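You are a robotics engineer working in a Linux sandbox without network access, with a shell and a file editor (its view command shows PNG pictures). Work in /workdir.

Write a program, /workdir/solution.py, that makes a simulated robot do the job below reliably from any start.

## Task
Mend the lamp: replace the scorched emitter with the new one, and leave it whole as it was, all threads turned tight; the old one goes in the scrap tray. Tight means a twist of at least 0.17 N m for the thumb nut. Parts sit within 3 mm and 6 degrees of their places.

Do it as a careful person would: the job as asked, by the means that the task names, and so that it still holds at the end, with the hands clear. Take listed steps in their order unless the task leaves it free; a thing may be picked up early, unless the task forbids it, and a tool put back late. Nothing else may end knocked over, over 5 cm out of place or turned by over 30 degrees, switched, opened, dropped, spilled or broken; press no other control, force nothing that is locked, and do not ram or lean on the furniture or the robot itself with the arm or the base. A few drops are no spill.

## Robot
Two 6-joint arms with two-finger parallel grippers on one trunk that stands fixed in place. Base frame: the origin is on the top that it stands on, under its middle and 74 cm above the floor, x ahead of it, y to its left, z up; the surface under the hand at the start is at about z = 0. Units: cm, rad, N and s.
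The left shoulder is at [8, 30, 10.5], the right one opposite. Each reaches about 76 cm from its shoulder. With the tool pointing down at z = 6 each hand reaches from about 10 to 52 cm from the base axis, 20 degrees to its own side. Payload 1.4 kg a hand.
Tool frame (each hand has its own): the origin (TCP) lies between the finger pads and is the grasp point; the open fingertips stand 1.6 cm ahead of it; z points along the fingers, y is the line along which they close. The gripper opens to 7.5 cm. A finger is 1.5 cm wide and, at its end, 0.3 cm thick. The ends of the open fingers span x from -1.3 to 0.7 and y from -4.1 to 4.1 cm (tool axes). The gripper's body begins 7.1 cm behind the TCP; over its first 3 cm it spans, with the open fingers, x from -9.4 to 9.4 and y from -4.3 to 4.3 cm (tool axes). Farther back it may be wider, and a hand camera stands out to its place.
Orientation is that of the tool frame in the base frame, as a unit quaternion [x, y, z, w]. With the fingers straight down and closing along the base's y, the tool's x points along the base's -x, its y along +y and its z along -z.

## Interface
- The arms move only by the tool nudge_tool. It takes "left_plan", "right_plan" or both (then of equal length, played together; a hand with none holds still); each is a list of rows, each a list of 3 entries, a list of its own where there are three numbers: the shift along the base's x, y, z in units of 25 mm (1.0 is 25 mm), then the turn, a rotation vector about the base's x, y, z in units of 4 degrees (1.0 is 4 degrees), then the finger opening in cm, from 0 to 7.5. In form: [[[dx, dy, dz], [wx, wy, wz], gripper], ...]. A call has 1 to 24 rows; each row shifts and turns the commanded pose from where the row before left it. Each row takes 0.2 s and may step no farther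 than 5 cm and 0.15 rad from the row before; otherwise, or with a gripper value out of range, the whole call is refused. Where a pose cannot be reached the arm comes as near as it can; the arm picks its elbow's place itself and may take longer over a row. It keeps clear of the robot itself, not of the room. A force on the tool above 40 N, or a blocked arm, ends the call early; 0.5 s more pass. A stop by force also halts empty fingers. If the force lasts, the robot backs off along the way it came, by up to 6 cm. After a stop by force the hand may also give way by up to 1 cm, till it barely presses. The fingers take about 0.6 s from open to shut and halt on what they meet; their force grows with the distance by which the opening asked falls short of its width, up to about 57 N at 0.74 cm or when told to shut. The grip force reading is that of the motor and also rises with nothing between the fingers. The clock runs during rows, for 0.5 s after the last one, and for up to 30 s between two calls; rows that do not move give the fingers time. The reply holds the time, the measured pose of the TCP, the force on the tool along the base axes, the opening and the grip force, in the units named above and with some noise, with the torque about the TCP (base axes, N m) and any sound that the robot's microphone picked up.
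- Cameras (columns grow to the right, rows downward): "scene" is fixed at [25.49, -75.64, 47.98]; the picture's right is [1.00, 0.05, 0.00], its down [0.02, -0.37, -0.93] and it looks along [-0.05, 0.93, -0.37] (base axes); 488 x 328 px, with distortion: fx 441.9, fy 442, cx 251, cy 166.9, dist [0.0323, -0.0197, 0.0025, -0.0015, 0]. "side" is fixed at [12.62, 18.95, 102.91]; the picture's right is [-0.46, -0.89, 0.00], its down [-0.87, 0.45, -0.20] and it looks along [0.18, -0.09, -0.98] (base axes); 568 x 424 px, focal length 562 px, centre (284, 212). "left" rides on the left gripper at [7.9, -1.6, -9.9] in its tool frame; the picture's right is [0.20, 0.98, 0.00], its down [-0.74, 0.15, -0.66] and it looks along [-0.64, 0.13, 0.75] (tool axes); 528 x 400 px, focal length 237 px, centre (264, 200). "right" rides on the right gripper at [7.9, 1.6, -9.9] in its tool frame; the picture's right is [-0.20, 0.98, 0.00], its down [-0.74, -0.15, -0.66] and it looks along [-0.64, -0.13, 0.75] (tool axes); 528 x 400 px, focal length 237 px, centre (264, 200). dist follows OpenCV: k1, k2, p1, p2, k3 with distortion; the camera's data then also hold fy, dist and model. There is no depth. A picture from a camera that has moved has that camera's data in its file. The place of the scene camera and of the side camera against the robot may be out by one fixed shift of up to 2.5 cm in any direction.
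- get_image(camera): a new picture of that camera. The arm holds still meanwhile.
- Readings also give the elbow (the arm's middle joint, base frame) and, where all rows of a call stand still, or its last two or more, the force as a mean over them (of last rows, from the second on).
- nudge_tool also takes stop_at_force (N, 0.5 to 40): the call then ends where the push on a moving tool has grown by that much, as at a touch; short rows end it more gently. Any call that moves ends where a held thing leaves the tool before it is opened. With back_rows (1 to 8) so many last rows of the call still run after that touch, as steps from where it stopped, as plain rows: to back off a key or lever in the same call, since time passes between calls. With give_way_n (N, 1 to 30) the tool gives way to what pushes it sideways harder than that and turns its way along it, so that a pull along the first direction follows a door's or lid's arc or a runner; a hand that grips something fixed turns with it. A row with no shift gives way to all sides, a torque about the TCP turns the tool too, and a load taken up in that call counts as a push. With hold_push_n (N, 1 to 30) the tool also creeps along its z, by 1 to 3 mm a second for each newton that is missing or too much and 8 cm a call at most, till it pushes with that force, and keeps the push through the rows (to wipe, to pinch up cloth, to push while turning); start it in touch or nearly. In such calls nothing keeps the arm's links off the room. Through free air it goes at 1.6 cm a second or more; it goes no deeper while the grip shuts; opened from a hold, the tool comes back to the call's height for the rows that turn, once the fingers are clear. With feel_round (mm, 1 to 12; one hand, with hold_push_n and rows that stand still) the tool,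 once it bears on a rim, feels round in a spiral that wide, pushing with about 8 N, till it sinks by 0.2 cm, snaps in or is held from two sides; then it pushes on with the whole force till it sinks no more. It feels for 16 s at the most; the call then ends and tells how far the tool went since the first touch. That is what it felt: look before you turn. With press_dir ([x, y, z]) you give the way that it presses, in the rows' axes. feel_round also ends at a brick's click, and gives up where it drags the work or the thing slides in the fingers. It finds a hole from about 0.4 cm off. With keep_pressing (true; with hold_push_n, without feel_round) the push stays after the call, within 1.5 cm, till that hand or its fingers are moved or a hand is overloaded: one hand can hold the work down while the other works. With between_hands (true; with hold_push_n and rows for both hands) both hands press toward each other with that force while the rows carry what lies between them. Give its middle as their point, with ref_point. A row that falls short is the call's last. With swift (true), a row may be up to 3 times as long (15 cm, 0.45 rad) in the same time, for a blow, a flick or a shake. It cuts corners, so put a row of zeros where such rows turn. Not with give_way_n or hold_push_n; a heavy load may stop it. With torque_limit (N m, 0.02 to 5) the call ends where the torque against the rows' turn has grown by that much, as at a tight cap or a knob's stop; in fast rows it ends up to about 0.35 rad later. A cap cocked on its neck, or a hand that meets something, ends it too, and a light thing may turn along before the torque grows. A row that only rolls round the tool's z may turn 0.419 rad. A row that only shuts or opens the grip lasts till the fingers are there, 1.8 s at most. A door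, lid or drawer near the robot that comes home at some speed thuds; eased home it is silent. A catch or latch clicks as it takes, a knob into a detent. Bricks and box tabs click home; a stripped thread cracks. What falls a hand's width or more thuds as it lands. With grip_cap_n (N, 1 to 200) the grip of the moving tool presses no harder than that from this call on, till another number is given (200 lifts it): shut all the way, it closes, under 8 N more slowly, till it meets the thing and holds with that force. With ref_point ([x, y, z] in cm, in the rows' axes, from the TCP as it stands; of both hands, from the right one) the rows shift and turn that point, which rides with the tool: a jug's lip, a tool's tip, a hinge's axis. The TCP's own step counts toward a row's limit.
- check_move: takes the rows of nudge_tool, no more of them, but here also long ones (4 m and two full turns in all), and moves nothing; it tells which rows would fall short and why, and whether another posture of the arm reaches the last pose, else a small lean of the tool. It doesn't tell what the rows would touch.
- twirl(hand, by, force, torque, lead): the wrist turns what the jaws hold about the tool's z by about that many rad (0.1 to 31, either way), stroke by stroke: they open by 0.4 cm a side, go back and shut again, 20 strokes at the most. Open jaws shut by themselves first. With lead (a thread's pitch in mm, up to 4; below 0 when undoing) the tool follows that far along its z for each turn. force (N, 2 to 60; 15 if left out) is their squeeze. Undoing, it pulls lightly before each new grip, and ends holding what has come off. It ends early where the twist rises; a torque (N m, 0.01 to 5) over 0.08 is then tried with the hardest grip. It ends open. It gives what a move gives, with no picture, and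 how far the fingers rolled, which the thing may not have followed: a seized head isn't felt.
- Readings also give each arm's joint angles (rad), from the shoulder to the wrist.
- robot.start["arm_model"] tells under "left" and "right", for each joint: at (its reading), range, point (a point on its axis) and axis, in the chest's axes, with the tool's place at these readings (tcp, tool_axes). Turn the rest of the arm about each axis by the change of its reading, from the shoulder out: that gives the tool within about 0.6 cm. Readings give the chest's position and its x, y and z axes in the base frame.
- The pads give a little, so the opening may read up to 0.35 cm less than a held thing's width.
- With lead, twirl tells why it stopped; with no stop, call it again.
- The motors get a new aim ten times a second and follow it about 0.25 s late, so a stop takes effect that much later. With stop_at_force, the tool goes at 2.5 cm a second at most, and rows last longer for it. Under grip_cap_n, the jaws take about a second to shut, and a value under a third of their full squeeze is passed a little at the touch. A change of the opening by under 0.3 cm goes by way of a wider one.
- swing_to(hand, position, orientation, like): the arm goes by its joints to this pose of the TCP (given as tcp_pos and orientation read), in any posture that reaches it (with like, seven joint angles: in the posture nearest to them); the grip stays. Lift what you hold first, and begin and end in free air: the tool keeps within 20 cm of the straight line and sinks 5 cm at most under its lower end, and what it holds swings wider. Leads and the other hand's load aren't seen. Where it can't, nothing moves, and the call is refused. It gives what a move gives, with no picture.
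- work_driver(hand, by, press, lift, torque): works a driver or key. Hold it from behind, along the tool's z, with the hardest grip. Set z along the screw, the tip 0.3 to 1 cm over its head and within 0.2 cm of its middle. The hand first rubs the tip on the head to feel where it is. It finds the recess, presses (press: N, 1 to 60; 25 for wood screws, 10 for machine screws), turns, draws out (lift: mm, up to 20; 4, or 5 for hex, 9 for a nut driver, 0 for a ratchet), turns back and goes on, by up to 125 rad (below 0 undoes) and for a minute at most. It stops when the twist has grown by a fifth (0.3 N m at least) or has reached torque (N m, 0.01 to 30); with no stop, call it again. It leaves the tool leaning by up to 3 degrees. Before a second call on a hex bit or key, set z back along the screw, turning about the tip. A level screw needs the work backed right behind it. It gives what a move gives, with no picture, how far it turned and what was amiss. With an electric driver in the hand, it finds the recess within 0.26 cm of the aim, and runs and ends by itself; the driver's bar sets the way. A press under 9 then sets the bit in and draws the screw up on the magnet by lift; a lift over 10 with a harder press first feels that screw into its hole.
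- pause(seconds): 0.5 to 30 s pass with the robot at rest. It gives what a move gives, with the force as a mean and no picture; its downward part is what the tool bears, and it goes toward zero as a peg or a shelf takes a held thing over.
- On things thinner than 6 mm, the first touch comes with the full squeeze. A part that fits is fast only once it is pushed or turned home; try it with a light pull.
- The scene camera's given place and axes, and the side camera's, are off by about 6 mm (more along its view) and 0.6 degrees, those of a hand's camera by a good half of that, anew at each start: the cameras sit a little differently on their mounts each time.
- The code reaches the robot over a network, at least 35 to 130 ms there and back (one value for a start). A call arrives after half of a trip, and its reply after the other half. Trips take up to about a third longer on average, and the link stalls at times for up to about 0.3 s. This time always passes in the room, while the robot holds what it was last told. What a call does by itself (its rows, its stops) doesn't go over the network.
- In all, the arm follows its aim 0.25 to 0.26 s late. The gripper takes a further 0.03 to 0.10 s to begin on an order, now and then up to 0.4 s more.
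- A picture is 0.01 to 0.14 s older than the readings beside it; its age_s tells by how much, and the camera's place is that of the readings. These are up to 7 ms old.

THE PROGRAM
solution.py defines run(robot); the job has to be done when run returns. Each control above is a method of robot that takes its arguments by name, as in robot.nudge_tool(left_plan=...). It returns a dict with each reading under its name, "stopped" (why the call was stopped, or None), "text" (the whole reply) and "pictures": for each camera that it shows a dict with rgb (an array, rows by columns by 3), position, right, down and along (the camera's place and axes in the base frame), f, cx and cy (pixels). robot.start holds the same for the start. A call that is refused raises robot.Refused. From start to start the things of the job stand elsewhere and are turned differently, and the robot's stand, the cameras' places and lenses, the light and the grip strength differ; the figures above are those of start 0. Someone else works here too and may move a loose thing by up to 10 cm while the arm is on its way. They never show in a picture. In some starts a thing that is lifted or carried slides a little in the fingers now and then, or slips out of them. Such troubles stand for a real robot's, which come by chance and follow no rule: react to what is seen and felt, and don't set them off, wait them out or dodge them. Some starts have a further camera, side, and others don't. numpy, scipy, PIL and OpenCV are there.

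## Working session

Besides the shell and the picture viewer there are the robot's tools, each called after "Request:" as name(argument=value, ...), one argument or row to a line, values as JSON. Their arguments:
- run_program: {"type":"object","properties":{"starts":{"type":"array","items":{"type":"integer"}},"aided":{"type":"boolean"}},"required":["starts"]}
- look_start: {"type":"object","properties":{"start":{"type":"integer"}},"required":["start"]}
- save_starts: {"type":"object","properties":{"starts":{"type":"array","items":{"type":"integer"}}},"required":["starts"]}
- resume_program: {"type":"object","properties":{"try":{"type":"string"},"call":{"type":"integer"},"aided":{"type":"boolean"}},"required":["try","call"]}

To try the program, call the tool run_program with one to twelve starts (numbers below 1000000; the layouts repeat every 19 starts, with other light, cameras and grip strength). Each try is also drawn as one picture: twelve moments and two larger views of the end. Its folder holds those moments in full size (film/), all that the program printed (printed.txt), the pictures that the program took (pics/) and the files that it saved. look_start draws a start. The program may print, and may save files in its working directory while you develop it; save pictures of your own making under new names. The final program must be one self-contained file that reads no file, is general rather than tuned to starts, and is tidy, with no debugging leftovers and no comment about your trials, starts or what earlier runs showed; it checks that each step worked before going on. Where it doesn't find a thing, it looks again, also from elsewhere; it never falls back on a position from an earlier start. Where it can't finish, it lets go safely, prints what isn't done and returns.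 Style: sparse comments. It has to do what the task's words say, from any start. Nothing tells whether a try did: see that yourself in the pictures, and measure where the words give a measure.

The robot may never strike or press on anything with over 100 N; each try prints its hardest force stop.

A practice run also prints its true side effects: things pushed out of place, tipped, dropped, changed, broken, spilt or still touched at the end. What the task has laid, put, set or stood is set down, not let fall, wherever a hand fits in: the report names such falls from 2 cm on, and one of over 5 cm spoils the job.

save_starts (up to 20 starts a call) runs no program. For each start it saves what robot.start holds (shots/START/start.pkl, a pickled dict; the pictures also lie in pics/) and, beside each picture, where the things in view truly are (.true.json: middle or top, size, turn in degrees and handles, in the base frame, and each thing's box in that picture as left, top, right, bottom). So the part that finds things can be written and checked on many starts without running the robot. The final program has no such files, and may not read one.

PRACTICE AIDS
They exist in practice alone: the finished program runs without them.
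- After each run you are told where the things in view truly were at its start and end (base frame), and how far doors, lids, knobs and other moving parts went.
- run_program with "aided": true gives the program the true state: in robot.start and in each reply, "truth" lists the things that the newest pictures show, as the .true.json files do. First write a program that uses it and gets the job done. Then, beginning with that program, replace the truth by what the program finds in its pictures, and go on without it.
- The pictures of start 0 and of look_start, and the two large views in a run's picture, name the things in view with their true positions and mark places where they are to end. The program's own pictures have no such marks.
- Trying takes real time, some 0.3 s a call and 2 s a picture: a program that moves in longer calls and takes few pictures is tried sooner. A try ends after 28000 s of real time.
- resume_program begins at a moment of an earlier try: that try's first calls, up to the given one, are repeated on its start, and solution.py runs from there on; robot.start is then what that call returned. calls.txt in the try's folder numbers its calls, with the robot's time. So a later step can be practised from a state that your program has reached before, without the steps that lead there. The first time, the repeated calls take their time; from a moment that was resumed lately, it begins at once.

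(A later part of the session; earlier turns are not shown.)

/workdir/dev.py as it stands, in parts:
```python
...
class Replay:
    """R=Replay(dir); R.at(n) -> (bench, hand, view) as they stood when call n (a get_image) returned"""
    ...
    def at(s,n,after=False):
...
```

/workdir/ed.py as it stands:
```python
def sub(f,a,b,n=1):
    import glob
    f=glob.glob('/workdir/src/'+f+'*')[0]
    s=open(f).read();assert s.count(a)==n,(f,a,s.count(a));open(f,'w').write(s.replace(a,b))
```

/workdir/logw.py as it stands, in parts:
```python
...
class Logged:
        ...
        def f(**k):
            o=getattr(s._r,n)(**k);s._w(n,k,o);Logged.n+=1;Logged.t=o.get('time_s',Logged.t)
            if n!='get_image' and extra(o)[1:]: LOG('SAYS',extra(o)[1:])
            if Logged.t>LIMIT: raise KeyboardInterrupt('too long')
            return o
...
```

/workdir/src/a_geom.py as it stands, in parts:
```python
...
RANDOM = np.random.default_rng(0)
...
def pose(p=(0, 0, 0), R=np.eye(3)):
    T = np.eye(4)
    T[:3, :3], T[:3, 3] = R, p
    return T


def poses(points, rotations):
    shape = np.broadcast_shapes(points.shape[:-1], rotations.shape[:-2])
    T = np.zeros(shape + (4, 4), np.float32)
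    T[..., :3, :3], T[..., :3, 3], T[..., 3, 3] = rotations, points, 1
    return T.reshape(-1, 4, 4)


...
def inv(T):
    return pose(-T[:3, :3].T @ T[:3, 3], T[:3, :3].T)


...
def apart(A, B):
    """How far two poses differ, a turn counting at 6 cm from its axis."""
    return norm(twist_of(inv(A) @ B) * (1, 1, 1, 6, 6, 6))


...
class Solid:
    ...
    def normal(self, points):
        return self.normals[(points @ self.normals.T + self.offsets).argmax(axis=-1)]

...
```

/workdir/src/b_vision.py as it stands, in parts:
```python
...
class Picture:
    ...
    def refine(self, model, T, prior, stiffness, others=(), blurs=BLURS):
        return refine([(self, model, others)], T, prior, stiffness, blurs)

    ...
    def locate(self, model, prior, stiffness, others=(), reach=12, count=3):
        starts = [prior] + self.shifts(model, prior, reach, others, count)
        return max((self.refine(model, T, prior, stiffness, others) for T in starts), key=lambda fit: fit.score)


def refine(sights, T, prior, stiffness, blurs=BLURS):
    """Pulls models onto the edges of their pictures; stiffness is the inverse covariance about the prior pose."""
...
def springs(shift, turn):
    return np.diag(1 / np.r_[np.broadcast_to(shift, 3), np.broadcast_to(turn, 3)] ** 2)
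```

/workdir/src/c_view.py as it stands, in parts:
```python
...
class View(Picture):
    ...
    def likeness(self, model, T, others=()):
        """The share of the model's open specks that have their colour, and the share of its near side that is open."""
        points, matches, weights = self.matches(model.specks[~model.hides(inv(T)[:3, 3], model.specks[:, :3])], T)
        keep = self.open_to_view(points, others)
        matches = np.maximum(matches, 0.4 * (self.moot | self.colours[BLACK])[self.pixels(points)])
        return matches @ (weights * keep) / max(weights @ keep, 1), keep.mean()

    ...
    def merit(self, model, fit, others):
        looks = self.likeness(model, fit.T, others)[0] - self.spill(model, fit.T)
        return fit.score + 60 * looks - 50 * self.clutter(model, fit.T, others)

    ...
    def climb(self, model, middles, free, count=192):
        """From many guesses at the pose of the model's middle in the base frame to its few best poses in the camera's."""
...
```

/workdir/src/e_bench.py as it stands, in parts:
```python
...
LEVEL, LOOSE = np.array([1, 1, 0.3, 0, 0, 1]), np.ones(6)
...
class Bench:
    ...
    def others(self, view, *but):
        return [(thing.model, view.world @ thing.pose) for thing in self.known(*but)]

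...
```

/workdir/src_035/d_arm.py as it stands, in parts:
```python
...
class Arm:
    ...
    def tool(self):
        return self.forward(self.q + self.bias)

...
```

```bash
cd /workdir && cat src/e_bench.py src/d_arm.py
```

```text
# ---------------------------------------------------------------- what is known of the bench

MAP_CORNER, MAP_SHAPE = np.array([-15, -90]), (100, 180)
CELLS = grid(*(MAP_CORNER[i] + np.arange(MAP_SHAPE[i]) for i in (0, 1)))
TRUNK_RADIUS, FOOT_RADIUS, FOOT_HEIGHT, ARM_RADIUS = 6.0, 7.0, 16.0, 13.0
LEVEL, LOOSE = np.array([1, 1, 0.3, 0, 0, 1]), np.ones(6)


class Thing:
    def __init__(self, name, model, ups=(Z,)):
        self.name, self.model, self.ups = name, model, ups
        self.pose = self.grip = None
        self.lost, self.mounted, self.settled, self.side_unknown = True, False, False, False
        self.mirages, self.fumbles = [], []

    def middle(self):
        return apply(self.pose, self.model.middle)

    def span(self):
        heights = apply(self.pose, self.model.outline)[:, 2]
        return heights.min(), heights.max()

    def twins(self, T):
        """The other poses that it may have with much the same outline."""
        turns = [np.pi * X] if self.model is NUT else [np.pi / 2 * Z, np.pi * X, np.pi * unit(X + Y)] if self.model in EMITTERS else []
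        waist = self.model.solids[-1].points.mean(axis=0)
        return [T @ pose(waist, rot(turn)) @ pose(-waist) for turn in turns if turn[2] or not self.settled]


def level_springs(T):
    to_base = np.kron(np.eye(2), T[:3, :3])
    return to_base.T @ springs((0.5, 0.5, 0.25), (0.005, 0.005, 0.2)) @ to_base


class Bench:
    """The things of the job, and a map of where the table is bare."""

    def __init__(self):
        self.lamp, self.tray, self.frame = Thing('lamp', BODY), Thing('scrap tray', TRAY), Thing('window frame', FRAME, (Z, X, Y))
        self.old = Thing('scorched emitter', OLD_EMITTER, (Z, -Z, X, Y))
        self.new = Thing('new emitter', NEW_EMITTER, (Z, -Z, X, Y))
        self.nuts = [Thing('thumb nut', NUT, (Z, -Z, X, rot(39 * DEG * Y) @ Z)) for _ in range(2)]
        self.tray.settled = self.new.settled = True
        self.things = [self.lamp, self.tray, self.frame, self.old, self.new] + self.nuts
        self.seen, self.bare = np.zeros((2,) + MAP_SHAPE, bool)
        self.fences = np.zeros(MAP_SHAPE)
        self.fence((0, 0), TRUNK_RADIUS)
        self.chart()

    def known(self, *but):
        return [thing for thing in self.things if not thing.lost and thing not in but]

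    def others(self, view, *but):
        return [(thing.model, view.world @ thing.pose) for thing in self.known(*but)]

    def chart(self, view=None):
        """Whatever is neither bare table nor a known thing is taken to stand the taller the wider it is."""
        if view:
            points = apply(view.world, CELLS)
            inside = (points[:, 2] > 1) & (abs(view.project(points) - view.centre) < view.size / 2 - 3).all(axis=1)
            table = cv2.erode(view.colours[TABLE].astype(np.uint8), np.ones((3, 3), np.uint8))
            self.seen |= inside.reshape(MAP_SHAPE)
            self.bare |= (inside & (table[view.pixels(points)] > 0) & (norm(points) < 65)).reshape(MAP_SHAPE)
        explained = self.bare.ravel().copy()
        for thing in self.known():
            explained |= self.distance(CELLS + thing.span()[0] * Z, [thing]) < 2.5
        self.depth = remoteness(explained.reshape(MAP_SHAPE)).clip(0, 50)
        self.heights = np.maximum(np.where(self.depth > 0, 4 + 2 * (self.depth - 1) * self.seen, 0), self.fences)

    def mark_leaflet(self):
        """What is wide and stands beyond the lamp slopes up from its near edge, and may overhang at its sides."""
        beyond = (CELLS[:, 0] > self.lamp.middle()[0] + 4).reshape(MAP_SHAPE)
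        wide = (cv2.dilate(self.depth, disc(15)) > 5) & (self.depth > 0) & beyond
        behind = np.maximum.accumulate(wide, axis=0).cumsum(axis=0)
        self.fences = np.maximum(self.fences, cv2.dilate(2.0 * (behind + (behind > 0)), np.ones((1, 9), np.uint8)))
        self.chart()

    def fence(self, place, radius, height=100):
        self.fences[(norm(CELLS[:, :2] - place) < radius).reshape(MAP_SHAPE)] = height

    @staticmethod
    def cells(points):
        return tuple(np.clip(points[:, :2] - MAP_CORNER + 0.5, 0, np.array(MAP_SHAPE) - 1).astype(int).T)

    @staticmethod
    def distance(points, things):
        least = np.full(len(points), 99.0)
        for thing in things:
            local = apply(inv(thing.pose), points)
            near = norm(local - thing.model.middle) < thing.model.radius + 10
            for solid in thing.model.solids:
                least[near] = np.minimum(least[near], solid.distance(local[near]))
        return least

    def clearance(self, points, *but):
        return np.minimum(points[:, 2] - self.heights[self.cells(points)], self.distance(points, self.known(*but)))

    def ground(self, points, *but):
        """The height of the level face under each point."""
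        height = np.zeros(len(points))
        for thing in self.known(*but):
            for solid in thing.model.solids:
                top = apply(thing.pose, solid.points)[:, 2].max()
                over = solid.distance(apply(inv(thing.pose), points * (1, 1, 0) + (top - 0.2) * Z)) < 0
                height = np.where(over & (points[:, 2] > top), np.maximum(height, top), height)
        return height

    def by_prop(self, points, thing, reach):
        """Which points are within reach of something that the thing may lean on."""
        return np.minimum(self.distance(points, self.known(thing)), remoteness(self.fences > 0)[self.cells(points)]) < reach

    def resting(self, thing, T):
        """The pose near T in which the thing lies flat on what is under it, if there is one."""
        model, middle = thing.model, apply(T, thing.model.middle)
        up = max(np.vstack([np.eye(3), -np.eye(3), thing.ups]) @ T[:3, :3].T, key=lambda axis: axis[2])
        T = pose(middle, rot(swing(up, Z)) @ T[:3, :3]) @ pose(-model.middle)
        drop = apply(T, model.outline)[:, 2].min() - self.ground(middle[None], thing)[0]
        propped = self.by_prop(apply(T, model.specks[:, :3]), thing, 0.6).any()
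        return raised(T, -drop) if angle_between(up, Z) < (0.02 + 0.2 / model.radius if propped else 0.35) and -1.5 < drop < 0.9 else None

    def judge(self, thing, view, fit, others, bar=1.12):
        """The fit's score if edges and colours both bear it out, else 0."""
        likeness, shown = view.likeness(thing.model, fit.T, others)
        good = fit.support > 0.32 and likeness > 0.45 and fit.support + likeness > bar and shown > 0.35
        LOG('judge', thing.name, good, round(fit.support, 2), round(likeness, 2), round(shown, 2), round(view.clutter(thing.model, fit.T, others), 2), round(view.spill(thing.model, fit.T), 2), round(fit.score), (inv(view.world) @ fit.T)[:3, 3], round(tilt_of(inv(view.world) @ fit.T) / DEG))
        if not good:
            return 0
        windowless = thing.model is FRAME and view.refine(WINDOW, fit.T, fit.T, springs(0.02, 0.003), others, BLURS[2:]).support < 0.35
        return max(1, view.merit(thing.model, fit, others) - 40 * windowless)

    def possible(self, thing, T):
        """Whether the thing neither floats nor sticks in another."""
        skin = apply(T, thing.model.specks[:, :3])
        inside = (self.distance(skin, self.known(thing, self.tray)) < -0.25) | (skin[:, 2] < -1.3)
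        return inside.mean() < 0.07 and min(skin[:, 2].min(), self.distance(skin, self.known(thing)).min()) < 1.3

    @staticmethod
    def amid_table(thing, view, T, others):
        """Whether bare table shows round the thing, as it doesn't round a printed one."""
        ring = [rot(k * np.pi / 12 * Z) @ X * (thing.model.radius + 1.2) for k in range(24)]
        points = apply(view.world, apply(T, thing.model.middle) * (1, 1, 0) + ring)
        points = points[view.open_to_view(points, others + [(thing.model, view.world @ T)])]
        return view.colours[TABLE][view.pixels(points)].sum() >= 0.5 * len(points) - 2

    def settle(self, thing, view, fit, others):
        """The fit and the pose that it stands for, laid flat where that is likely."""
        for first in (True, False):
            if thing.pose is not None:
                spin = yaw_of(inv(fit.T) @ view.world @ thing.pose)
                fit.T = fit.T @ flat(0, 0, 0, spin if thing.model is NUT else np.pi * round(spin / np.pi))
            T, middle = inv(view.world) @ fit.T, thing.model.middle
            if thing.model is NUT and abs(T[2, 2]) < 0.94:
                T = T @ flat(0, 0, 0, np.arctan2(T[2, 1], T[2, 0]))
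                fit.T = view.world @ T
            rest = self.resting(thing, T)
            if rest is None:
                return fit, T
            if first:
                start = pose(apply(T, middle) - apply(rest, middle)) @ rest
                fit = view.refine(thing.model, view.world @ start, view.world @ rest, level_springs(rest), others)
        return fit, rest

    def adopt(self, thing, view, fits, bar=1.12):
        """Takes the best of these fits for the thing's pose and returns it. The first has a head start."""
        others, rated = self.others(view, thing), []
        for i, fit in enumerate(fits):
            if fit.support > 0.25:
                fit, T = self.settle(thing, view, fit, others)
                fit.score = self.judge(thing, view, fit, others, bar)
                doubted = fit.support < 0.55 and any(norm(apply(T, thing.model.middle) - place) < 1.5 for place in thing.mirages)
                if fit.score > 0 and not doubted and self.possible(thing, T) and self.amid_table(thing, view, T, others):
                    fit.score += 8 * (tilt_of(T) < 0.01 and thing.model is not NUT)
                    rated.append((fit.score + 4 * (i == 0), fit, T))
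        if not rated:
            return None
        _, fit, thing.pose = max(rated, key=lambda one: one[0])
        thing.lost = False
        return fit

    def track(self, thing, view, loose=False, twins=False):
        """Finds the thing near its last pose, or near that pose's twins."""
        model, others = thing.model, self.others(view, thing)
        priors = [level_springs(thing.pose), springs(0.3, 0.12 / model.radius)][:2 if loose and not thing.settled else 1]
        fit = max((view.locate(model, view.world @ thing.pose, prior, others, 20) for prior in priors), key=lambda one: one.score)
        rivals = [view.refine(model, T, T, springs(0.3, 0.03), others) for T in thing.twins(fit.T) if twins]
        return self.adopt(thing, view, [fit] + rivals, 1.0)

    def weigh(self, thing, guesses, views):
        """Takes the guess at the thing's pose that the views together bear out best. Returns its fits in them."""
        trials = []
        for guess in guesses:
            trials.append([])
            for view in views:
                thing.pose = guess
                fit = self.track(thing, view, loose=True)
                trials[-1] += [(fit, thing.pose)] if fit else []
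        best = max(trials, key=lambda trial: sum(max(fit.score - 35, 1) for fit, _ in trial))
        thing.pose = max(best, key=lambda pair: pair[0].score, default=(None, guesses[0]))[1]
        return [fit for fit, _ in best]

    def sift(self, thing, view):
        """Wipes the colours of the other known things, and of all that is too wide to be a part, such as the leaflet."""
        points = apply(view.world, CELLS)
        wide = view.open_to_view(points, self.others(view, thing)) & (view.colours[GREY] | view.colours[WARM])[view.pixels(points)]
        wide = wide.reshape(MAP_SHAPE).astype(np.uint8)
        for operation, size in ((cv2.MORPH_CLOSE, 3), (cv2.MORPH_OPEN, 9), (cv2.MORPH_DILATE, 5)):
            wide = cv2.morphologyEx(wide, operation, disc(size))
        wide[self.bare] = 0
        camera = inv(view.world)
        rays = view.rays(np.indices(view.size).T).reshape(-1, 3) @ camera[:3, :3].T
        wide = wide[self.cells(camera[:3, 3] - rays * camera[2, 3] / np.minimum(rays[:, 2:], -0.01))]

        def cover(other, outline, margin=9):
            return view.shadow([apply(view.world @ other.pose, outline)], margin) > 0
        colour, (plate, sink) = thing.model.colour, (solid.points for solid in BODY.solids[:2])
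        covers = [cover(self.lamp, plate) & ~cover(self.lamp, sink, 1) if colour == GREY else cover(self.lamp, LABEL)]
        covers += [cover(other, other.model.outline) for other in self.known(thing) if other.model.colour == colour]
        view.moot |= view.colours[colour] & np.any(covers + [wide.reshape(view.blind.shape)], axis=0)
        view.colours &= ~view.moot

    def spot(self, thing, view):
        """Searches the whole picture for the thing lying flat and, if it has fallen, askew near other things."""
        self.sift(thing, view)
        model, others = thing.model, self.others(view, thing)
        spacing = 0.3 + 0.1 * model.radius
        ground = grid(np.arange(0, 56, spacing), np.arange(-70, 70, spacing))
        ground = ground[((self.depth < model.radius + 1.5) & (self.fences < 5))[self.cells(ground)]]
        near = self.by_prop(ground, thing, model.radius)
        ground[:, 2] = self.ground(ground + 20 * Z, thing)
        colourless = remoteness(view.colours[model.colour])

        def plausible(middles):
            points = apply(view.world, middles)
            good = colourless[view.pixels(points)] * points[:, 2] < 0.6 * model.radius * view.f
            good[good] = view.open_to_view(points[good], others)
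            return good
        guesses = lying(model, ground[plausible(ground + 2 * model.middle)], [Z] if thing.grip is None else thing.ups)
        fits = [view.refine(model, T, T, level_springs(inv(view.world) @ T), others) for T in view.climb(model, guesses, LEVEL, 200)]
        if not thing.settled:
            middles = RANDOM.choice(ground[near], 300000) + RANDOM.uniform(0.3, 1 + model.radius, (300000, 1)) * Z
            middles = middles[plausible(middles)]
            middles = np.repeat(middles, 1 + min(20, 100000 // (1 + len(middles))), axis=0)
            guesses = poses(middles, Rotation.random(len(middles) + 1, RANDOM).as_matrix()[1:])
            fits += [view.refine(model, T, T, springs(0.3, 0.1), others) for T in view.climb(model, guesses, LOOSE, 400)]
        return self.adopt(thing, view, fits)


# ---------------------------------------------------------------- one arm

JOINTS = [0, 1, 3, 4, 5, 6]
DOWN = pose(R=np.diag([-1.0, 1.0, -1.0]))
# A joint rests under a command of SAG from its angle, and trails a moving command by DRAG.
SAG = np.array([0, -0.004, -0.002, -0.001, 0, 0])
DRAG = np.array([0.007, 0.019, 0.0165, 0.0135, 0.014, 0.013])
# A command held for one row moves a joint by KICK_GAIN times what it has beyond KICK.
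KICK = np.array([0.014, 0.032, 0.026, 0.022, 0.020, 0.019])
KICK_GAIN = np.array([0.3, 0.65, 0.7, 0.38, 0.38, 0.42])


class Trouble(Exception):
    pass


def downward(p, heading, lean=0.0):
    """The fingers point down, the camera looks toward the heading; lean swings the fingertips that way."""
    return flat(*p, heading) @ pose(R=rot(-lean * Y)) @ DOWN


def heading_of(T):
    return np.arctan2(-T[0, 1], T[1, 1])


class Arm:
    """Joint-wise control through the tool's rows, so that each joint's friction can be allowed for."""

    def __init__(self, robot, name):
        self.robot, self.name = robot, name
        self.side = 1 if name == 'left' else -1
        model, chest = robot.start['arm_model'][name], np.array(robot.start['chest position'])
        self.zero, self.limits = np.array(model['at'])[JOINTS], np.array(model['range'])[JOINTS]
        self.points, self.axes = np.array(model['point'])[JOINTS] + chest, unit(np.array(model['axis'])[JOINTS])
        self.home = pose(model['tcp'] + chest, Rotation.from_matrix(np.array(model['tool_axes']).T).as_matrix())
        self.foot = self.points[0, :2]
        self.bias = np.zeros(6)
        self.kick = {1: KICK.copy(), -1: KICK.copy()}
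        self.read(robot.start)
        self.sent, self.opening = self.forward(self.q), min(self.gap, 7.5)
        self.mount = inv(Picture(robot.start['pictures'][name]).told) @ self.sent

    def read(self, reply):
        self.reply = reply
        self.q = np.array(reply[self.name + '_joint angles'])[JOINTS]
        self.gap = reply[self.name + '_finger_gap']
        return reply

    def chain(self, q):
        R, t, axes, points = np.eye(3), np.zeros(3), np.empty((6, 3)), np.empty((6, 3))
        for i in range(6):
            axes[i], points[i] = R @ self.axes[i], R @ self.points[i] + t
            R = R @ rot(self.axes[i] * (q[i] - self.zero[i]))
            t = points[i] - R @ self.points[i]
        return pose(t, R) @ self.home, axes, points

    def forward(self, q):
        return self.chain(q)[0]

    def jacobian(self, q, point=(0, 0, 0)):
        T, axes, points = self.chain(q)
        return T, np.vstack([np.cross(axes, apply(T, point) - points).T, axes.T])

    def tool(self):
        return self.forward(self.q + self.bias)

    def bearing(self, p):
        return np.arctan2(p[1] - self.foot[1], p[0] - self.foot[0])

    def solve(self, T, seed=None):
        """The joint readings at which the tool truly has this pose, or None."""
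        if seed is None:
            bearing = self.bearing(apply(T, apply(inv(self.home), self.points[5])))
            q = self.zero.copy()
            q[0] = bearing * np.sign(self.axes[0, 2])
            q[5] = wrap(heading_of(T) - bearing) * np.sign(self.axes[5, 2])
        else:
            q = seed + self.bias
        for _ in range(20):
            now, J = self.jacobian(q)
            miss = np.r_[T[:3, 3] - now[:3, 3], cv2.Rodrigues(T[:3, :3] @ now[:3, :3].T)[0].ravel()]
            if abs(miss).max() < 1e-4:
                return q - self.bias
            change = np.linalg.solve(J.T @ J + 1e-9 * np.eye(6), J.T @ miss)
            q = q + change / max(1, abs(change).max() / 0.4)
        return None

    def room(self, q):
        """How far the joints are from their ends and the elbow from straight."""
        if q is None:
            return -1.0
        return min((q - self.limits[:, 0]).min(), (self.limits[:, 1] - q).min(), (q[2] - 0.3) / 2)

    def load(self, q):
        """Each joint's friction against its usual one: the shoulder's grows with the reach."""
        return np.array([1, max(norm(self.chain(q)[2][5, :2] - self.foot), 20) / 31.5, 1, 1, 1, 1])

    def send(self, commands, opening=None, **options):
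        """Plays joint commands, one a row, after the fingers have gone to the opening."""
        rows, stride = [], 3 if options.get('swift') else 1
        if opening is not None:
            self.opening = float(np.clip(opening, 0, 7.5))
            rows.append([[0, 0, 0], [0, 0, 0], self.opening])
        for q in commands:
            T = self.forward(np.clip(q + SAG, self.limits[:, 0] + 0.02, self.limits[:, 1] - 0.02))
            shift, turn = T[:3, 3] - self.sent[:3, 3], rotvec(T[:3, :3] @ self.sent[:3, :3].T)
            n = 1 + int(max(norm(shift) / 4.9, norm(turn) / 0.148) / stride)
            # The robot keeps its command to a tenth of a millimetre.
            shift = (shift / n).round(2)
            rows += [[(shift / 2.5).tolist(), (turn / DEG / 4 / n).tolist(), float(self.opening)]] * n
            self.sent = pose(self.sent[:3, 3] + n * shift, T[:3, :3])
        for i in range(0, len(rows), 24):
            try:
                reply = self.read(self.robot.nudge_tool(**{self.name + '_plan': rows[i:i + 24]}, **options))
                stop = reply['stopped'] or ('out of reach' in reply['text'] and 'the arm fell short')
            except self.robot.Refused as refusal:
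                stop = f'a move was refused ({refusal})'
            if stop:
                self.relax()
                return {**self.reply, 'stopped': stop}
        return self.reply

    def relax(self):
        """Puts the command where the arm stands."""
        self.sent = self.forward(self.q + SAG)
        orientation = Rotation.from_matrix(self.sent[:3, :3]).as_quat()
        with contextlib.suppress(self.robot.Refused):
            self.read(self.robot.swing_to(hand=self.name, position=self.sent[:3, 3].tolist(),
                                          orientation=orientation.tolist(), like=np.insert(self.q, 2, 0).tolist()))

    def fingers(self, opening, **options):
        return self.send([], opening, **options)

    def follow(self, path, rest=2, **options):
        commands, lead = [], np.zeros(6)
        for before, q in zip([self.q] + path, path):
            lead = np.clip(lead + (q - before) / 0.005, -1, 1)
            commands.append(q + DRAG * self.load(q) * lead)
        return self.send(commands + commands[-1:] * rest, **options)

    def between(self, A, B, pace=3.0):
        """Poses from A to B, round the arm's foot."""
        def spread(T):
            bearing, heading = self.bearing(T[:3, 3]), heading_of(T)
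            lean = rotvec(rot(-heading * Z) @ (T @ DOWN)[:3, :3])
            return np.r_[bearing, norm(T[:2, 3] - self.foot), T[2, 3], bearing + wrap(heading - bearing), lean]
        a, b = spread(A), spread(B)
        n = 1 + int(max(norm(B[:3, 3] - A[:3, 3]) / pace, norm(b[3:] - a[3:]) / 0.13))
        return [flat(*(self.foot + v[1] * toward(v[0])), v[2], v[3]) @ pose(R=rot(v[4:])) @ DOWN
                for v in np.linspace(a, b, n + 1)[1:]]

    def move(self, *stops, pace=3.0, **options):
        path, q = [], self.q
        for A, B in zip((self.tool(),) + stops, stops):
            for T in self.between(A, B, pace):
                q = self.solve(T, q)
                if q is None:
                    raise Trouble('a pose is out of reach')
                path.append(q)
        return self.follow(path, **options)

    def hop(self, change):
        """Moves each joint by a small angle: far ones by a held command, near ones by a short kick."""
        start, way, load = self.q, np.sign(change), self.load(self.q)
        far = abs(change) > np.array([0.007, 0.014, 0.014, 0.012, 0.012, 0.012])
        held = np.where(far, change + way * (DRAG * load + 0.002), 0)
        kick = np.where(far, held, way * load * np.where(way > 0, self.kick[1], self.kick[-1]) + change / KICK_GAIN)
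        self.send([start + held] * (3 if far.any() else 1) + [start + kick, start + change])
        short = (start + change - self.q) * way / KICK_GAIN
        for i in np.flatnonzero((way != 0) & ~far):
            table = self.kick[int(way[i])]
            table[i] = np.clip(table[i] + 0.3 * np.clip(short[i], -0.012, 0.012), 0.55 * KICK[i], 1.8 * KICK[i])

    def correct(self, T, point=(0, 0, 0), height=0.15, lean=0.9 * DEG):
        """One hop toward T. The wrist, which takes finer steps, alone places the point if height and lean allow."""
        now, J = self.jacobian(self.q + self.bias, point)
        miss = np.r_[apply(T, point) - apply(now, point), rotvec(T[:3, :3] @ now[:3, :3].T)]
        change = np.r_[0, 0, 0, np.linalg.solve(J[[0, 1, 5], 3:], miss[[0, 1, 5]])]
        left = miss - J @ change
        if abs(left[2]) > height or norm(left[3:5]) > lean:
            change = np.linalg.solve(J, miss)
        self.hop(np.where(abs(change) > (0.0015, 0.002, 0.002, 0.0008, 0.001, 0.003), change, 0))
```

```bash
cd /workdir && cp -r src src_036 && grep -n "def apart" -A4 src/a_geom.py && cat > y70.py <<'EOF'
from dev import *
np.set_printoptions(precision=2,suppress=True,legacy='1.25',linewidth=170)
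cases=[('035_start322',496),('035_start322',498)]+[(f'033_start{r}',n) for r,n in ((300,246),(301,256),(302,216),(303,255),(306,251),(306,345),(300,461),(303,455))]
for run,n in cases:
    R=Replay(run);b,h,v=R.at(n);part=h.held;prior=h.mount@inv(part.grip);others=b.others(v,part)
    first=v.locate(part.model,prior,springs(.3,.04),others)
    slides = RANDOM.normal(size=(4000, 6)) * (0.6, 0.1, 0.6, 0.04, 0.4, 0.04)
    middle = inv(part.grip) @ pose(part.model.middle)
    guesses = h.tool() @ poses(middle[:3, 3] + slides[:, :3], Rotation.from_rotvec(slides[:, 3:]).as_matrix() @ middle[:3, :3])
    fits = [v.refine(part.model, T, T, springs(0.3, 0.04), others) for T in v.climb(part.model, guesses, LOOSE / 2)]
    fits.sort(key=lambda f:-v.merit(part.model,f,others))
    print(run,n,part.name,[(round(f.support,2),round(f.score),round(v.likeness(part.model,f.T,others)[0],2),round(v.merit(part.model,f,others)),round(apart(prior,f.T),1)) for f in [first]+fits[:3]])
EOF
python3 y70.py
```

```text
62:def apart(A, B):
63-    """How far two poses differ, a turn counting at 6 cm from its axis."""
64-    return norm(twist_of(inv(A) @ B) * (1, 1, 1, 6, 6, 6))
65-
66-
035_start322 496 window frame [(0.53, 20, 0.78, 52, 0.1), (0.81, 12, 1.0, 59, 2.5), (0.66, 10, 1.0, 52, 2.5), (0.25, -7, 0.86, 40, 7.1)]
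035_start322 498 window frame [(0.88, 11, 0.57, 23, 0.2), (0.55, 28, 0.83, 75, 1.5), (0.56, 27, 0.83, 71, 1.5), (0.41, 16, 0.89, 66, 1.0)]
033_start300 246 new emitter [(0.67, 19, 0.81, 57, 0.2), (0.86, 18, 1.0, 78, 1.5), (0.72, 15, 0.94, 71, 1.6), (0.84, 14, 1.0, 71, 2.1)]
033_start301 256 new emitter [(0.66, 18, 0.66, 58, 0.1), (0.71, 13, 0.91, 68, 1.4), (0.7, 7, 0.91, 61, 1.6), (0.7, 4, 0.95, 50, 3.5)]
033_start302 216 new emitter [(0.79, 22, 0.84, 57, 0.3), (0.88, 18, 1.0, 78, 1.3), (0.86, 17, 1.0, 77, 1.4), (0.79, 15, 1.0, 75, 1.3)]
033_start303 255 new emitter [(0.56, 16, 0.78, 63, 0.6), (0.9, 11, 0.99, 67, 1.5), (0.81, 9, 1.0, 66, 1.8), (0.85, 6, 0.99, 62, 1.5)]
033_start306 251 new emitter [(0.69, 20, 0.72, 55, 0.3), (0.68, 14, 0.92, 67, 1.4), (0.68, 13, 0.91, 67, 1.4), (0.52, 5, 0.89, 58, 1.8)]
033_start306 345 window frame [(0.64, 31, 0.84, 76, 0.2), (0.92, 21, 1.0, 76, 1.5), (0.52, 16, 0.91, 64, 0.6), (0.24, -6, 0.66, 31, 4.4)]
033_start300 461 window frame [(0.68, 37, 0.82, 84, 0.1), (0.68, 37, 0.82, 84, 0.1), (0.67, 31, 0.82, 78, 0.1), (0.42, 14, 0.87, 66, 0.4)]
033_start303 455 thumb nut [(0.48, 7, 0.93, 63, 0.3), (0.47, 6, 0.94, 62, 0.3), (0.48, 6, 0.93, 62, 0.2), (0.49, 3, 0.92, 59, 1.8)]
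```

```bash
cd /workdir && python3 - <<'EOF'
from ed import sub
sub('f_hand',"            fit = max([fit] + fits, key=merit)\n","            fit = max([first] + [one for one in fits if one.score > first.score], key=merit)\n")
EOF
cat reg.sh; (./reg.sh > reg_036.txt 2>&1 &) ; cat src/a_geom.py src/c_models.py
```

```text
(python y43.py 0 $1 > /tmp/a0 & python y43.py 1 $1 > /tmp/a1; wait); cat /tmp/a0 /tmp/a1
python -c "
from dev import *
import pickle
sheet(sum((pickle.load(open(f'/tmp/ims{k}.pkl','rb')) for k in (0,1)),[]),6)"
"""Replaces the scorched emitter of the UV lamp. Lengths in cm, angles in rad, poses as 4x4 matrices."""
import collections
import contextlib
import functools
import itertools

import cv2
import numpy as np
from scipy.optimize import least_squares
from scipy.spatial import ConvexHull
from scipy.spatial.distance import cdist
from scipy.spatial.transform import Rotation

DEG = np.pi / 180
X, Y, Z = np.eye(3)
RANDOM = np.random.default_rng(0)


# ---------------------------------------------------------------- geometry

def rot(vector):
    return cv2.Rodrigues(np.asarray(vector, float))[0]


def rotvec(R):
    return Rotation.from_matrix(R).as_rotvec()


def pose(p=(0, 0, 0), R=np.eye(3)):
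    T = np.eye(4)
    T[:3, :3], T[:3, 3] = R, p
    return T


def poses(points, rotations):
    shape = np.broadcast_shapes(points.shape[:-1], rotations.shape[:-2])
    T = np.zeros(shape + (4, 4), np.float32)
    T[..., :3, :3], T[..., :3, 3], T[..., 3, 3] = rotations, points, 1
    return T.reshape(-1, 4, 4)


def flat(x, y, z=0.0, yaw=0.0):
    return pose((x, y, z), rot(yaw * Z))


def inv(T):
    return pose(-T[:3, :3].T @ T[:3, 3], T[:3, :3].T)


def apply(T, points):
    return np.asarray(points, float) @ T[:3, :3].T + T[:3, 3]


def step(twist):
    return pose(twist[:3], rot(twist[3:]))


def twist_of(T):
    return np.r_[T[:3, 3], rotvec(T[:3, :3])]


def apart(A, B):
    """How far two poses differ, a turn counting at 6 cm from its axis."""
    return norm(twist_of(inv(A) @ B) * (1, 1, 1, 6, 6, 6))


def raised(T, height):
    return pose(height * Z) @ T


def yaw_of(T):
    return np.arctan2(T[1, 0], T[0, 0])


def tilt_of(T):
    return np.arccos(np.clip(T[2, 2], -1, 1))


def angle_between(a, b):
    return np.arccos(np.clip(unit(a) @ unit(b), -1, 1))


def swing(a, b):
    """The least turn, as a rotation vector, that takes direction a to direction b."""
    return unit(np.cross(a, b) + 1e-8 * Y) * angle_between(a, b)


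def toward(angle):
    return np.array([np.cos(angle), np.sin(angle)])


def wrap(angle):
    return (angle + np.pi) % (2 * np.pi) - np.pi


def unit(v):
    return v / np.maximum(np.linalg.norm(v, axis=-1, keepdims=True), 1e-9)


def norm(v):
    return np.linalg.norm(v, axis=-1)


def corners(low, high):
    return np.array(list(itertools.product(*zip(low, high))), float)


def grid(xs, ys):
    return np.stack(np.meshgrid(xs, ys, 0.0, indexing='ij'), axis=-1).reshape(-1, 3)


class Solid:
    """A convex body."""

    def __init__(self, points):
        self.points = np.asarray(points, float)
        hull = ConvexHull(self.points)
        planes = np.unique(hull.equations.round(6), axis=0)
        self.normals, self.offsets, self.faces = planes[:, :3], planes[:, 3], self.points[hull.simplices]

    def skin(self, spacing):
        """Points spread over the surface."""
        a, b, c = self.faces.transpose(1, 0, 2)
        area = np.cumsum(norm(np.cross(b - a, c - a)) / 2)
        which = np.searchsorted(area, np.arange(0, area[-1], spacing ** 2))
        return (self.faces[which] * RANDOM.dirichlet((1, 1, 1), len(which))[..., None]).sum(axis=1)

    def distance(self, points):
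        return (points @ self.normals.T + self.offsets).max(axis=-1)

    def normal(self, points):
        return self.normals[(points @ self.normals.T + self.offsets).argmax(axis=-1)]

    def hides(self, eye, points, margin):
        a = points @ self.normals.T + self.offsets - margin
        b = eye @ self.normals.T + self.offsets - margin
        t = a / np.where(abs(a - b) < 1e-9, 1e-9, a - b)
        enter = np.where(a > 0, np.where(b > 0, 9, t), 0).max(axis=1)
        leave = np.where((b > 0) & (a <= 0), t, 1).min(axis=1)
        return enter < leave


# ---------------------------------------------------------------- shapes of the gripper

FINGER_FRONT = ((0.63, 0.281, 1.45), (0.64, 0.752, -1.2), (0.665, 0.929, -1.7), (0.665, 1.603, -3.3), (0.673, 2.225, -4.8))
FINGER_BACK = ((-0.764, 0.017, 1.202), (-1.864, 0.026, -0.023), (-3.464, 0.135, -1.823), (-5.064, 0.239, -3.61))
# Cuts through a finger: z, x from, x to, y from, y to.
FINGER_CUTS = ((1.6, -0.45, 0.62, 0.0, 0.27), (-1.3, -3.0, 0.68, 0.08, 0.78), (-4.0, -5.5, 0.75, 0.2, 1.9),
               (-5.2, -10.0, 0.8, 0.25, 2.4), (-7.1, -10.0, 0.85, 0.3, 2.7))
TIP = 1.6


def finger_edges(gap, side):
    model = Model()
    for s in (-1, 1):
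        def at(x, y, z):
            return x, s * (y + gap / 2), z
        for a, b, n in zip(FINGER_FRONT, FINGER_FRONT[1:], (20, 4, 14, 14)):
            model.line(at(*a), at(*b), n)
        if gap / 2 + 1.65 * s * side > 1:
            for a, b in zip(FINGER_BACK, FINGER_BACK[1:]):
                model.line(at(*a), at(*b), 10)
        model.line(at(0.56, 0.08, 1.57), at(0.56, 0.2, 1.57), 3, 3.0)
        model.line(at(0.56, -0.022, 1.0), at(0.87, 0.277, -5.6), 20, 0.3)
    model.line((0.612, side * (gap / 2 - 3.1), -6.382), (0.612, side * (gap / 2 - 1.8), -6.382), 12)
    return model.line((0.649, -side * (gap / 2 + 0.8), -6.19), (0.649, -side * (gap / 2 + 2.3), -6.19), 12)


def finger_hulls(gap):
    cuts = [corners((x0, y0 + gap / 2, z), (x1, y1 + gap / 2, z))[::2] for z, x0, x1, y0, y1 in FINGER_CUTS]
    return [np.vstack(pair) * (1, s, 1) for s in (-1, 1) for pair in zip(cuts, cuts[1:])]


PALM, WRIST = corners((-10, -4.4, -11), (0.9, 4.4, -6.3)), corners((-13, -3.5, -19), (9.6, 3.5, -9.8))
FINGER_SKIN = np.vstack([np.vstack([hull, Solid(hull).skin(0.7 - 0.15 * hull[0, 2])]) for hull in finger_hulls(0.01)])
MOTOR_SWEEP = [(*((-4.4, 0) - 9.5 * toward(angle)), -13.5) for angle in np.linspace(-2.2, 2.2, 13)]
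HAND_SKIN = np.vstack([PALM, WRIST, MOTOR_SWEEP, Solid(PALM).skin(1.8), Solid(WRIST).skin(2.4)])


def gripper_points(gap):
    return np.vstack([FINGER_SKIN + gap / 2 * np.sign(FINGER_SKIN) * Y, HAND_SKIN])


def find_mount(shots, told, side):
    """The tool's pose in the hand camera's frame, from the fingers' outlines at known openings."""
    sights = [(picture, finger_edges(gap, side), ()) for picture, gap in shots]
    tries = told @ np.array([pose(d) for d in itertools.product(np.arange(-1.2, 1.21, 0.15), repeat=3)])
    scores = np.concatenate([sum(picture.scores(model.edges[::2], some) for picture, model, _ in sights)
                             for some in np.array_split(tries, 10)])
    about_lens = np.eye(6)
    about_lens[:3, 3:] = -np.cross(inv(told)[:3, 3], np.eye(3)).T
    stiffness = about_lens.T @ springs(0.1, 0.002) @ about_lens
    return max((refine(sights, tries[i], told, stiffness) for i in np.argsort(-scores)[:3]), key=lambda fit: fit.support)


# ---------------------------------------------------------------- shapes of the lamp

STUD_Y, STUD_TOP, PIN, PIN_TOP = 3.4, 7.9, np.array([-1.305, 1.5]), 5.6
SINK_TOP, FRAME_FOOT, NUT_FOOT = 5.0, 6.2, 7.2
FRAME_FLIP = pose(1.02 * Z, rot(np.pi * Y))
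LABEL = corners((-2.85, -3.2, 4.0), (-2.8, 3.2, 5.0))


def body_model():
    model = Model().rectangle(3.97, 7.47, 0.75, 24, 36).block(3.97, 7.47, 0, 0.75)
    for x, y in itertools.product((-3.01, 3.01), (-6.61, 6.61)):
        model.circle(x, y, 1.04, 0.437, 10).circle(x, y, 1.04, 0.145, 6)
    model.rectangle(2.8, 4.79, 4.99, 16, 24).uprights(2.8, 4.79, 0.75, 4.99, 8).block(2.8, 4.79, 0.75, 4.99)
    for s in (-1, 1):
        model.line((-2.8, s * 4.79, 0.75), (2.8, s * 4.79, 0.75), 16).line((-2.83, s * 3.11, 4.06), (-2.83, s * 3.11, 4.96), 3)
        model.rod((0, s * STUD_Y, SINK_TOP), (0, s * STUD_Y, 7.75), 0.294, 12).circle(0, s * STUD_Y, 7.88, 0.211, 12)
        model.rod((*s * PIN, SINK_TOP), (*s * PIN, PIN_TOP), 0.19, 0)
    return model.line((-2.83, -3.11, 4.06), (-2.83, 3.11, 4.06), 14).rod((0, -4.79, 2.5), (0, -6.5, 2.5), 0.58, 6)


def emitter_model():
    model = Model().rectangle(1.8, 2.0, 1.2, 14, 14).rectangle(1.8, 2.0, 0.01, 14, 14).block(1.8, 2.0, 0.01, 1.2)
    model.uprights(1.8, 2.0, 0, 1.2, 4).rectangle(1.212, 1.212, 1.247, 10, 10)
    for x, y in itertools.product(0.562 * np.arange(-1.5, 2), repeat=2):
        model.circle(x, y, 1.25, 0.209, 8, 0.3)
    for s, z in itertools.product((-1, 1), (0.01, 1.2)):
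        model.circle(*s * PIN, z, 0.242, 14)
    return model.plain(*[np.linspace(-1, 1, 9)] * 2, 0)


def frame_model():
    model = Model().rectangle(2.19, 4.595, 1.0, 16, 30).rectangle(2.19, 4.595, 0.02, 16, 30).block(2.19, 4.595, 0.02, 1.0)
    for z in (0.02, 1.0):
        model.circle(0, 0, z, 1.54, 36).circle(0, STUD_Y, z, 0.385, 14).circle(0, -STUD_Y, z, 0.385, 14)
        model.plain((-1.6, -1, 1, 1.6), np.linspace(-4, 4, 17), z, lambda x, y: abs(y) > 1.8)
    return model.uprights(2.19, 4.595, 0, 1.0, 3)


def nut_model():
    model = Model().circle(0, 0, 1.507, 1.164, 36).circle(0, 0, 0.486, 1.234, 36).circle(0, 0, 1.5, 0.313, 16)
    model.circle(0, 0, 0.42, 0.7, 24).circle(0, 0, 0.03, 0.68, 24).circle(0, 0, 0.03, 0.33, 16)
    model.plain(*[np.linspace(-0.9, 0.9, 19)] * 2, 1.5, lambda x, y: 0.5 < np.hypot(x, y) < 0.9)
    return model.rod((0, 0, 0.03), (0, 0, 0.49), 0.68, 2).rod((0, 0, 0.49), (0, 0, 1.45), 1.23, 4)


def tray_model():
    model = Model().rectangle(4.95, 6.47, 2.86, 24, 30).rectangle(4.81, 6.23, 0.0, 24, 30).block(4.8, 6.22, 0, 0.4)
    for axis, s in itertools.product((0, 1), (-1, 1)):
        wall = np.vstack([corners((-4.81, -6.23, 0), (4.81, 6.23, 0)), corners((-4.95, -6.47, 2.86), (4.95, 6.47, 2.86))])
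        wall[wall[:, axis] * s < 0, axis] = s * (4.6, 6.1)[axis]
        model.solids.append(Solid(wall))
    return model


def on_chip(x, y, z):
    return (z > 1.19) & (abs(x) < 1.21) & (abs(y) < 1.21)


BODY = body_model().painted(lambda x, y, z: OPAQUE)
NEW_EMITTER = emitter_model().painted(lambda x, y, z: np.where(on_chip(x, y, z), PALE, WARM))
OLD_EMITTER = emitter_model().painted(lambda x, y, z: np.where(on_chip(x, y, z), DARK, WARM))
EMITTERS = NEW_EMITTER, OLD_EMITTER
FRAME = frame_model().painted(lambda x, y, z: np.where(np.hypot(x, y) < 1.6, CLEAR, GREY))
WINDOW = Model().circle(0, 0, 0.02, 1.54, 36).circle(0, 0, 1.0, 1.54, 36).block(2.19, 4.595, 0.02, 1.0)
NUT = nut_model().painted(lambda x, y, z: np.where(np.hypot(x, y) < 0.35, CLEAR, WARM))
TRAY = tray_model().painted(lambda x, y, z: RED)
LAMP = BODY.plus(FRAME, flat(0, 0, FRAME_FOOT)).plus(NUT, flat(0, STUD_Y, NUT_FOOT)).plus(NUT, flat(0, -STUD_Y, NUT_FOOT))
```

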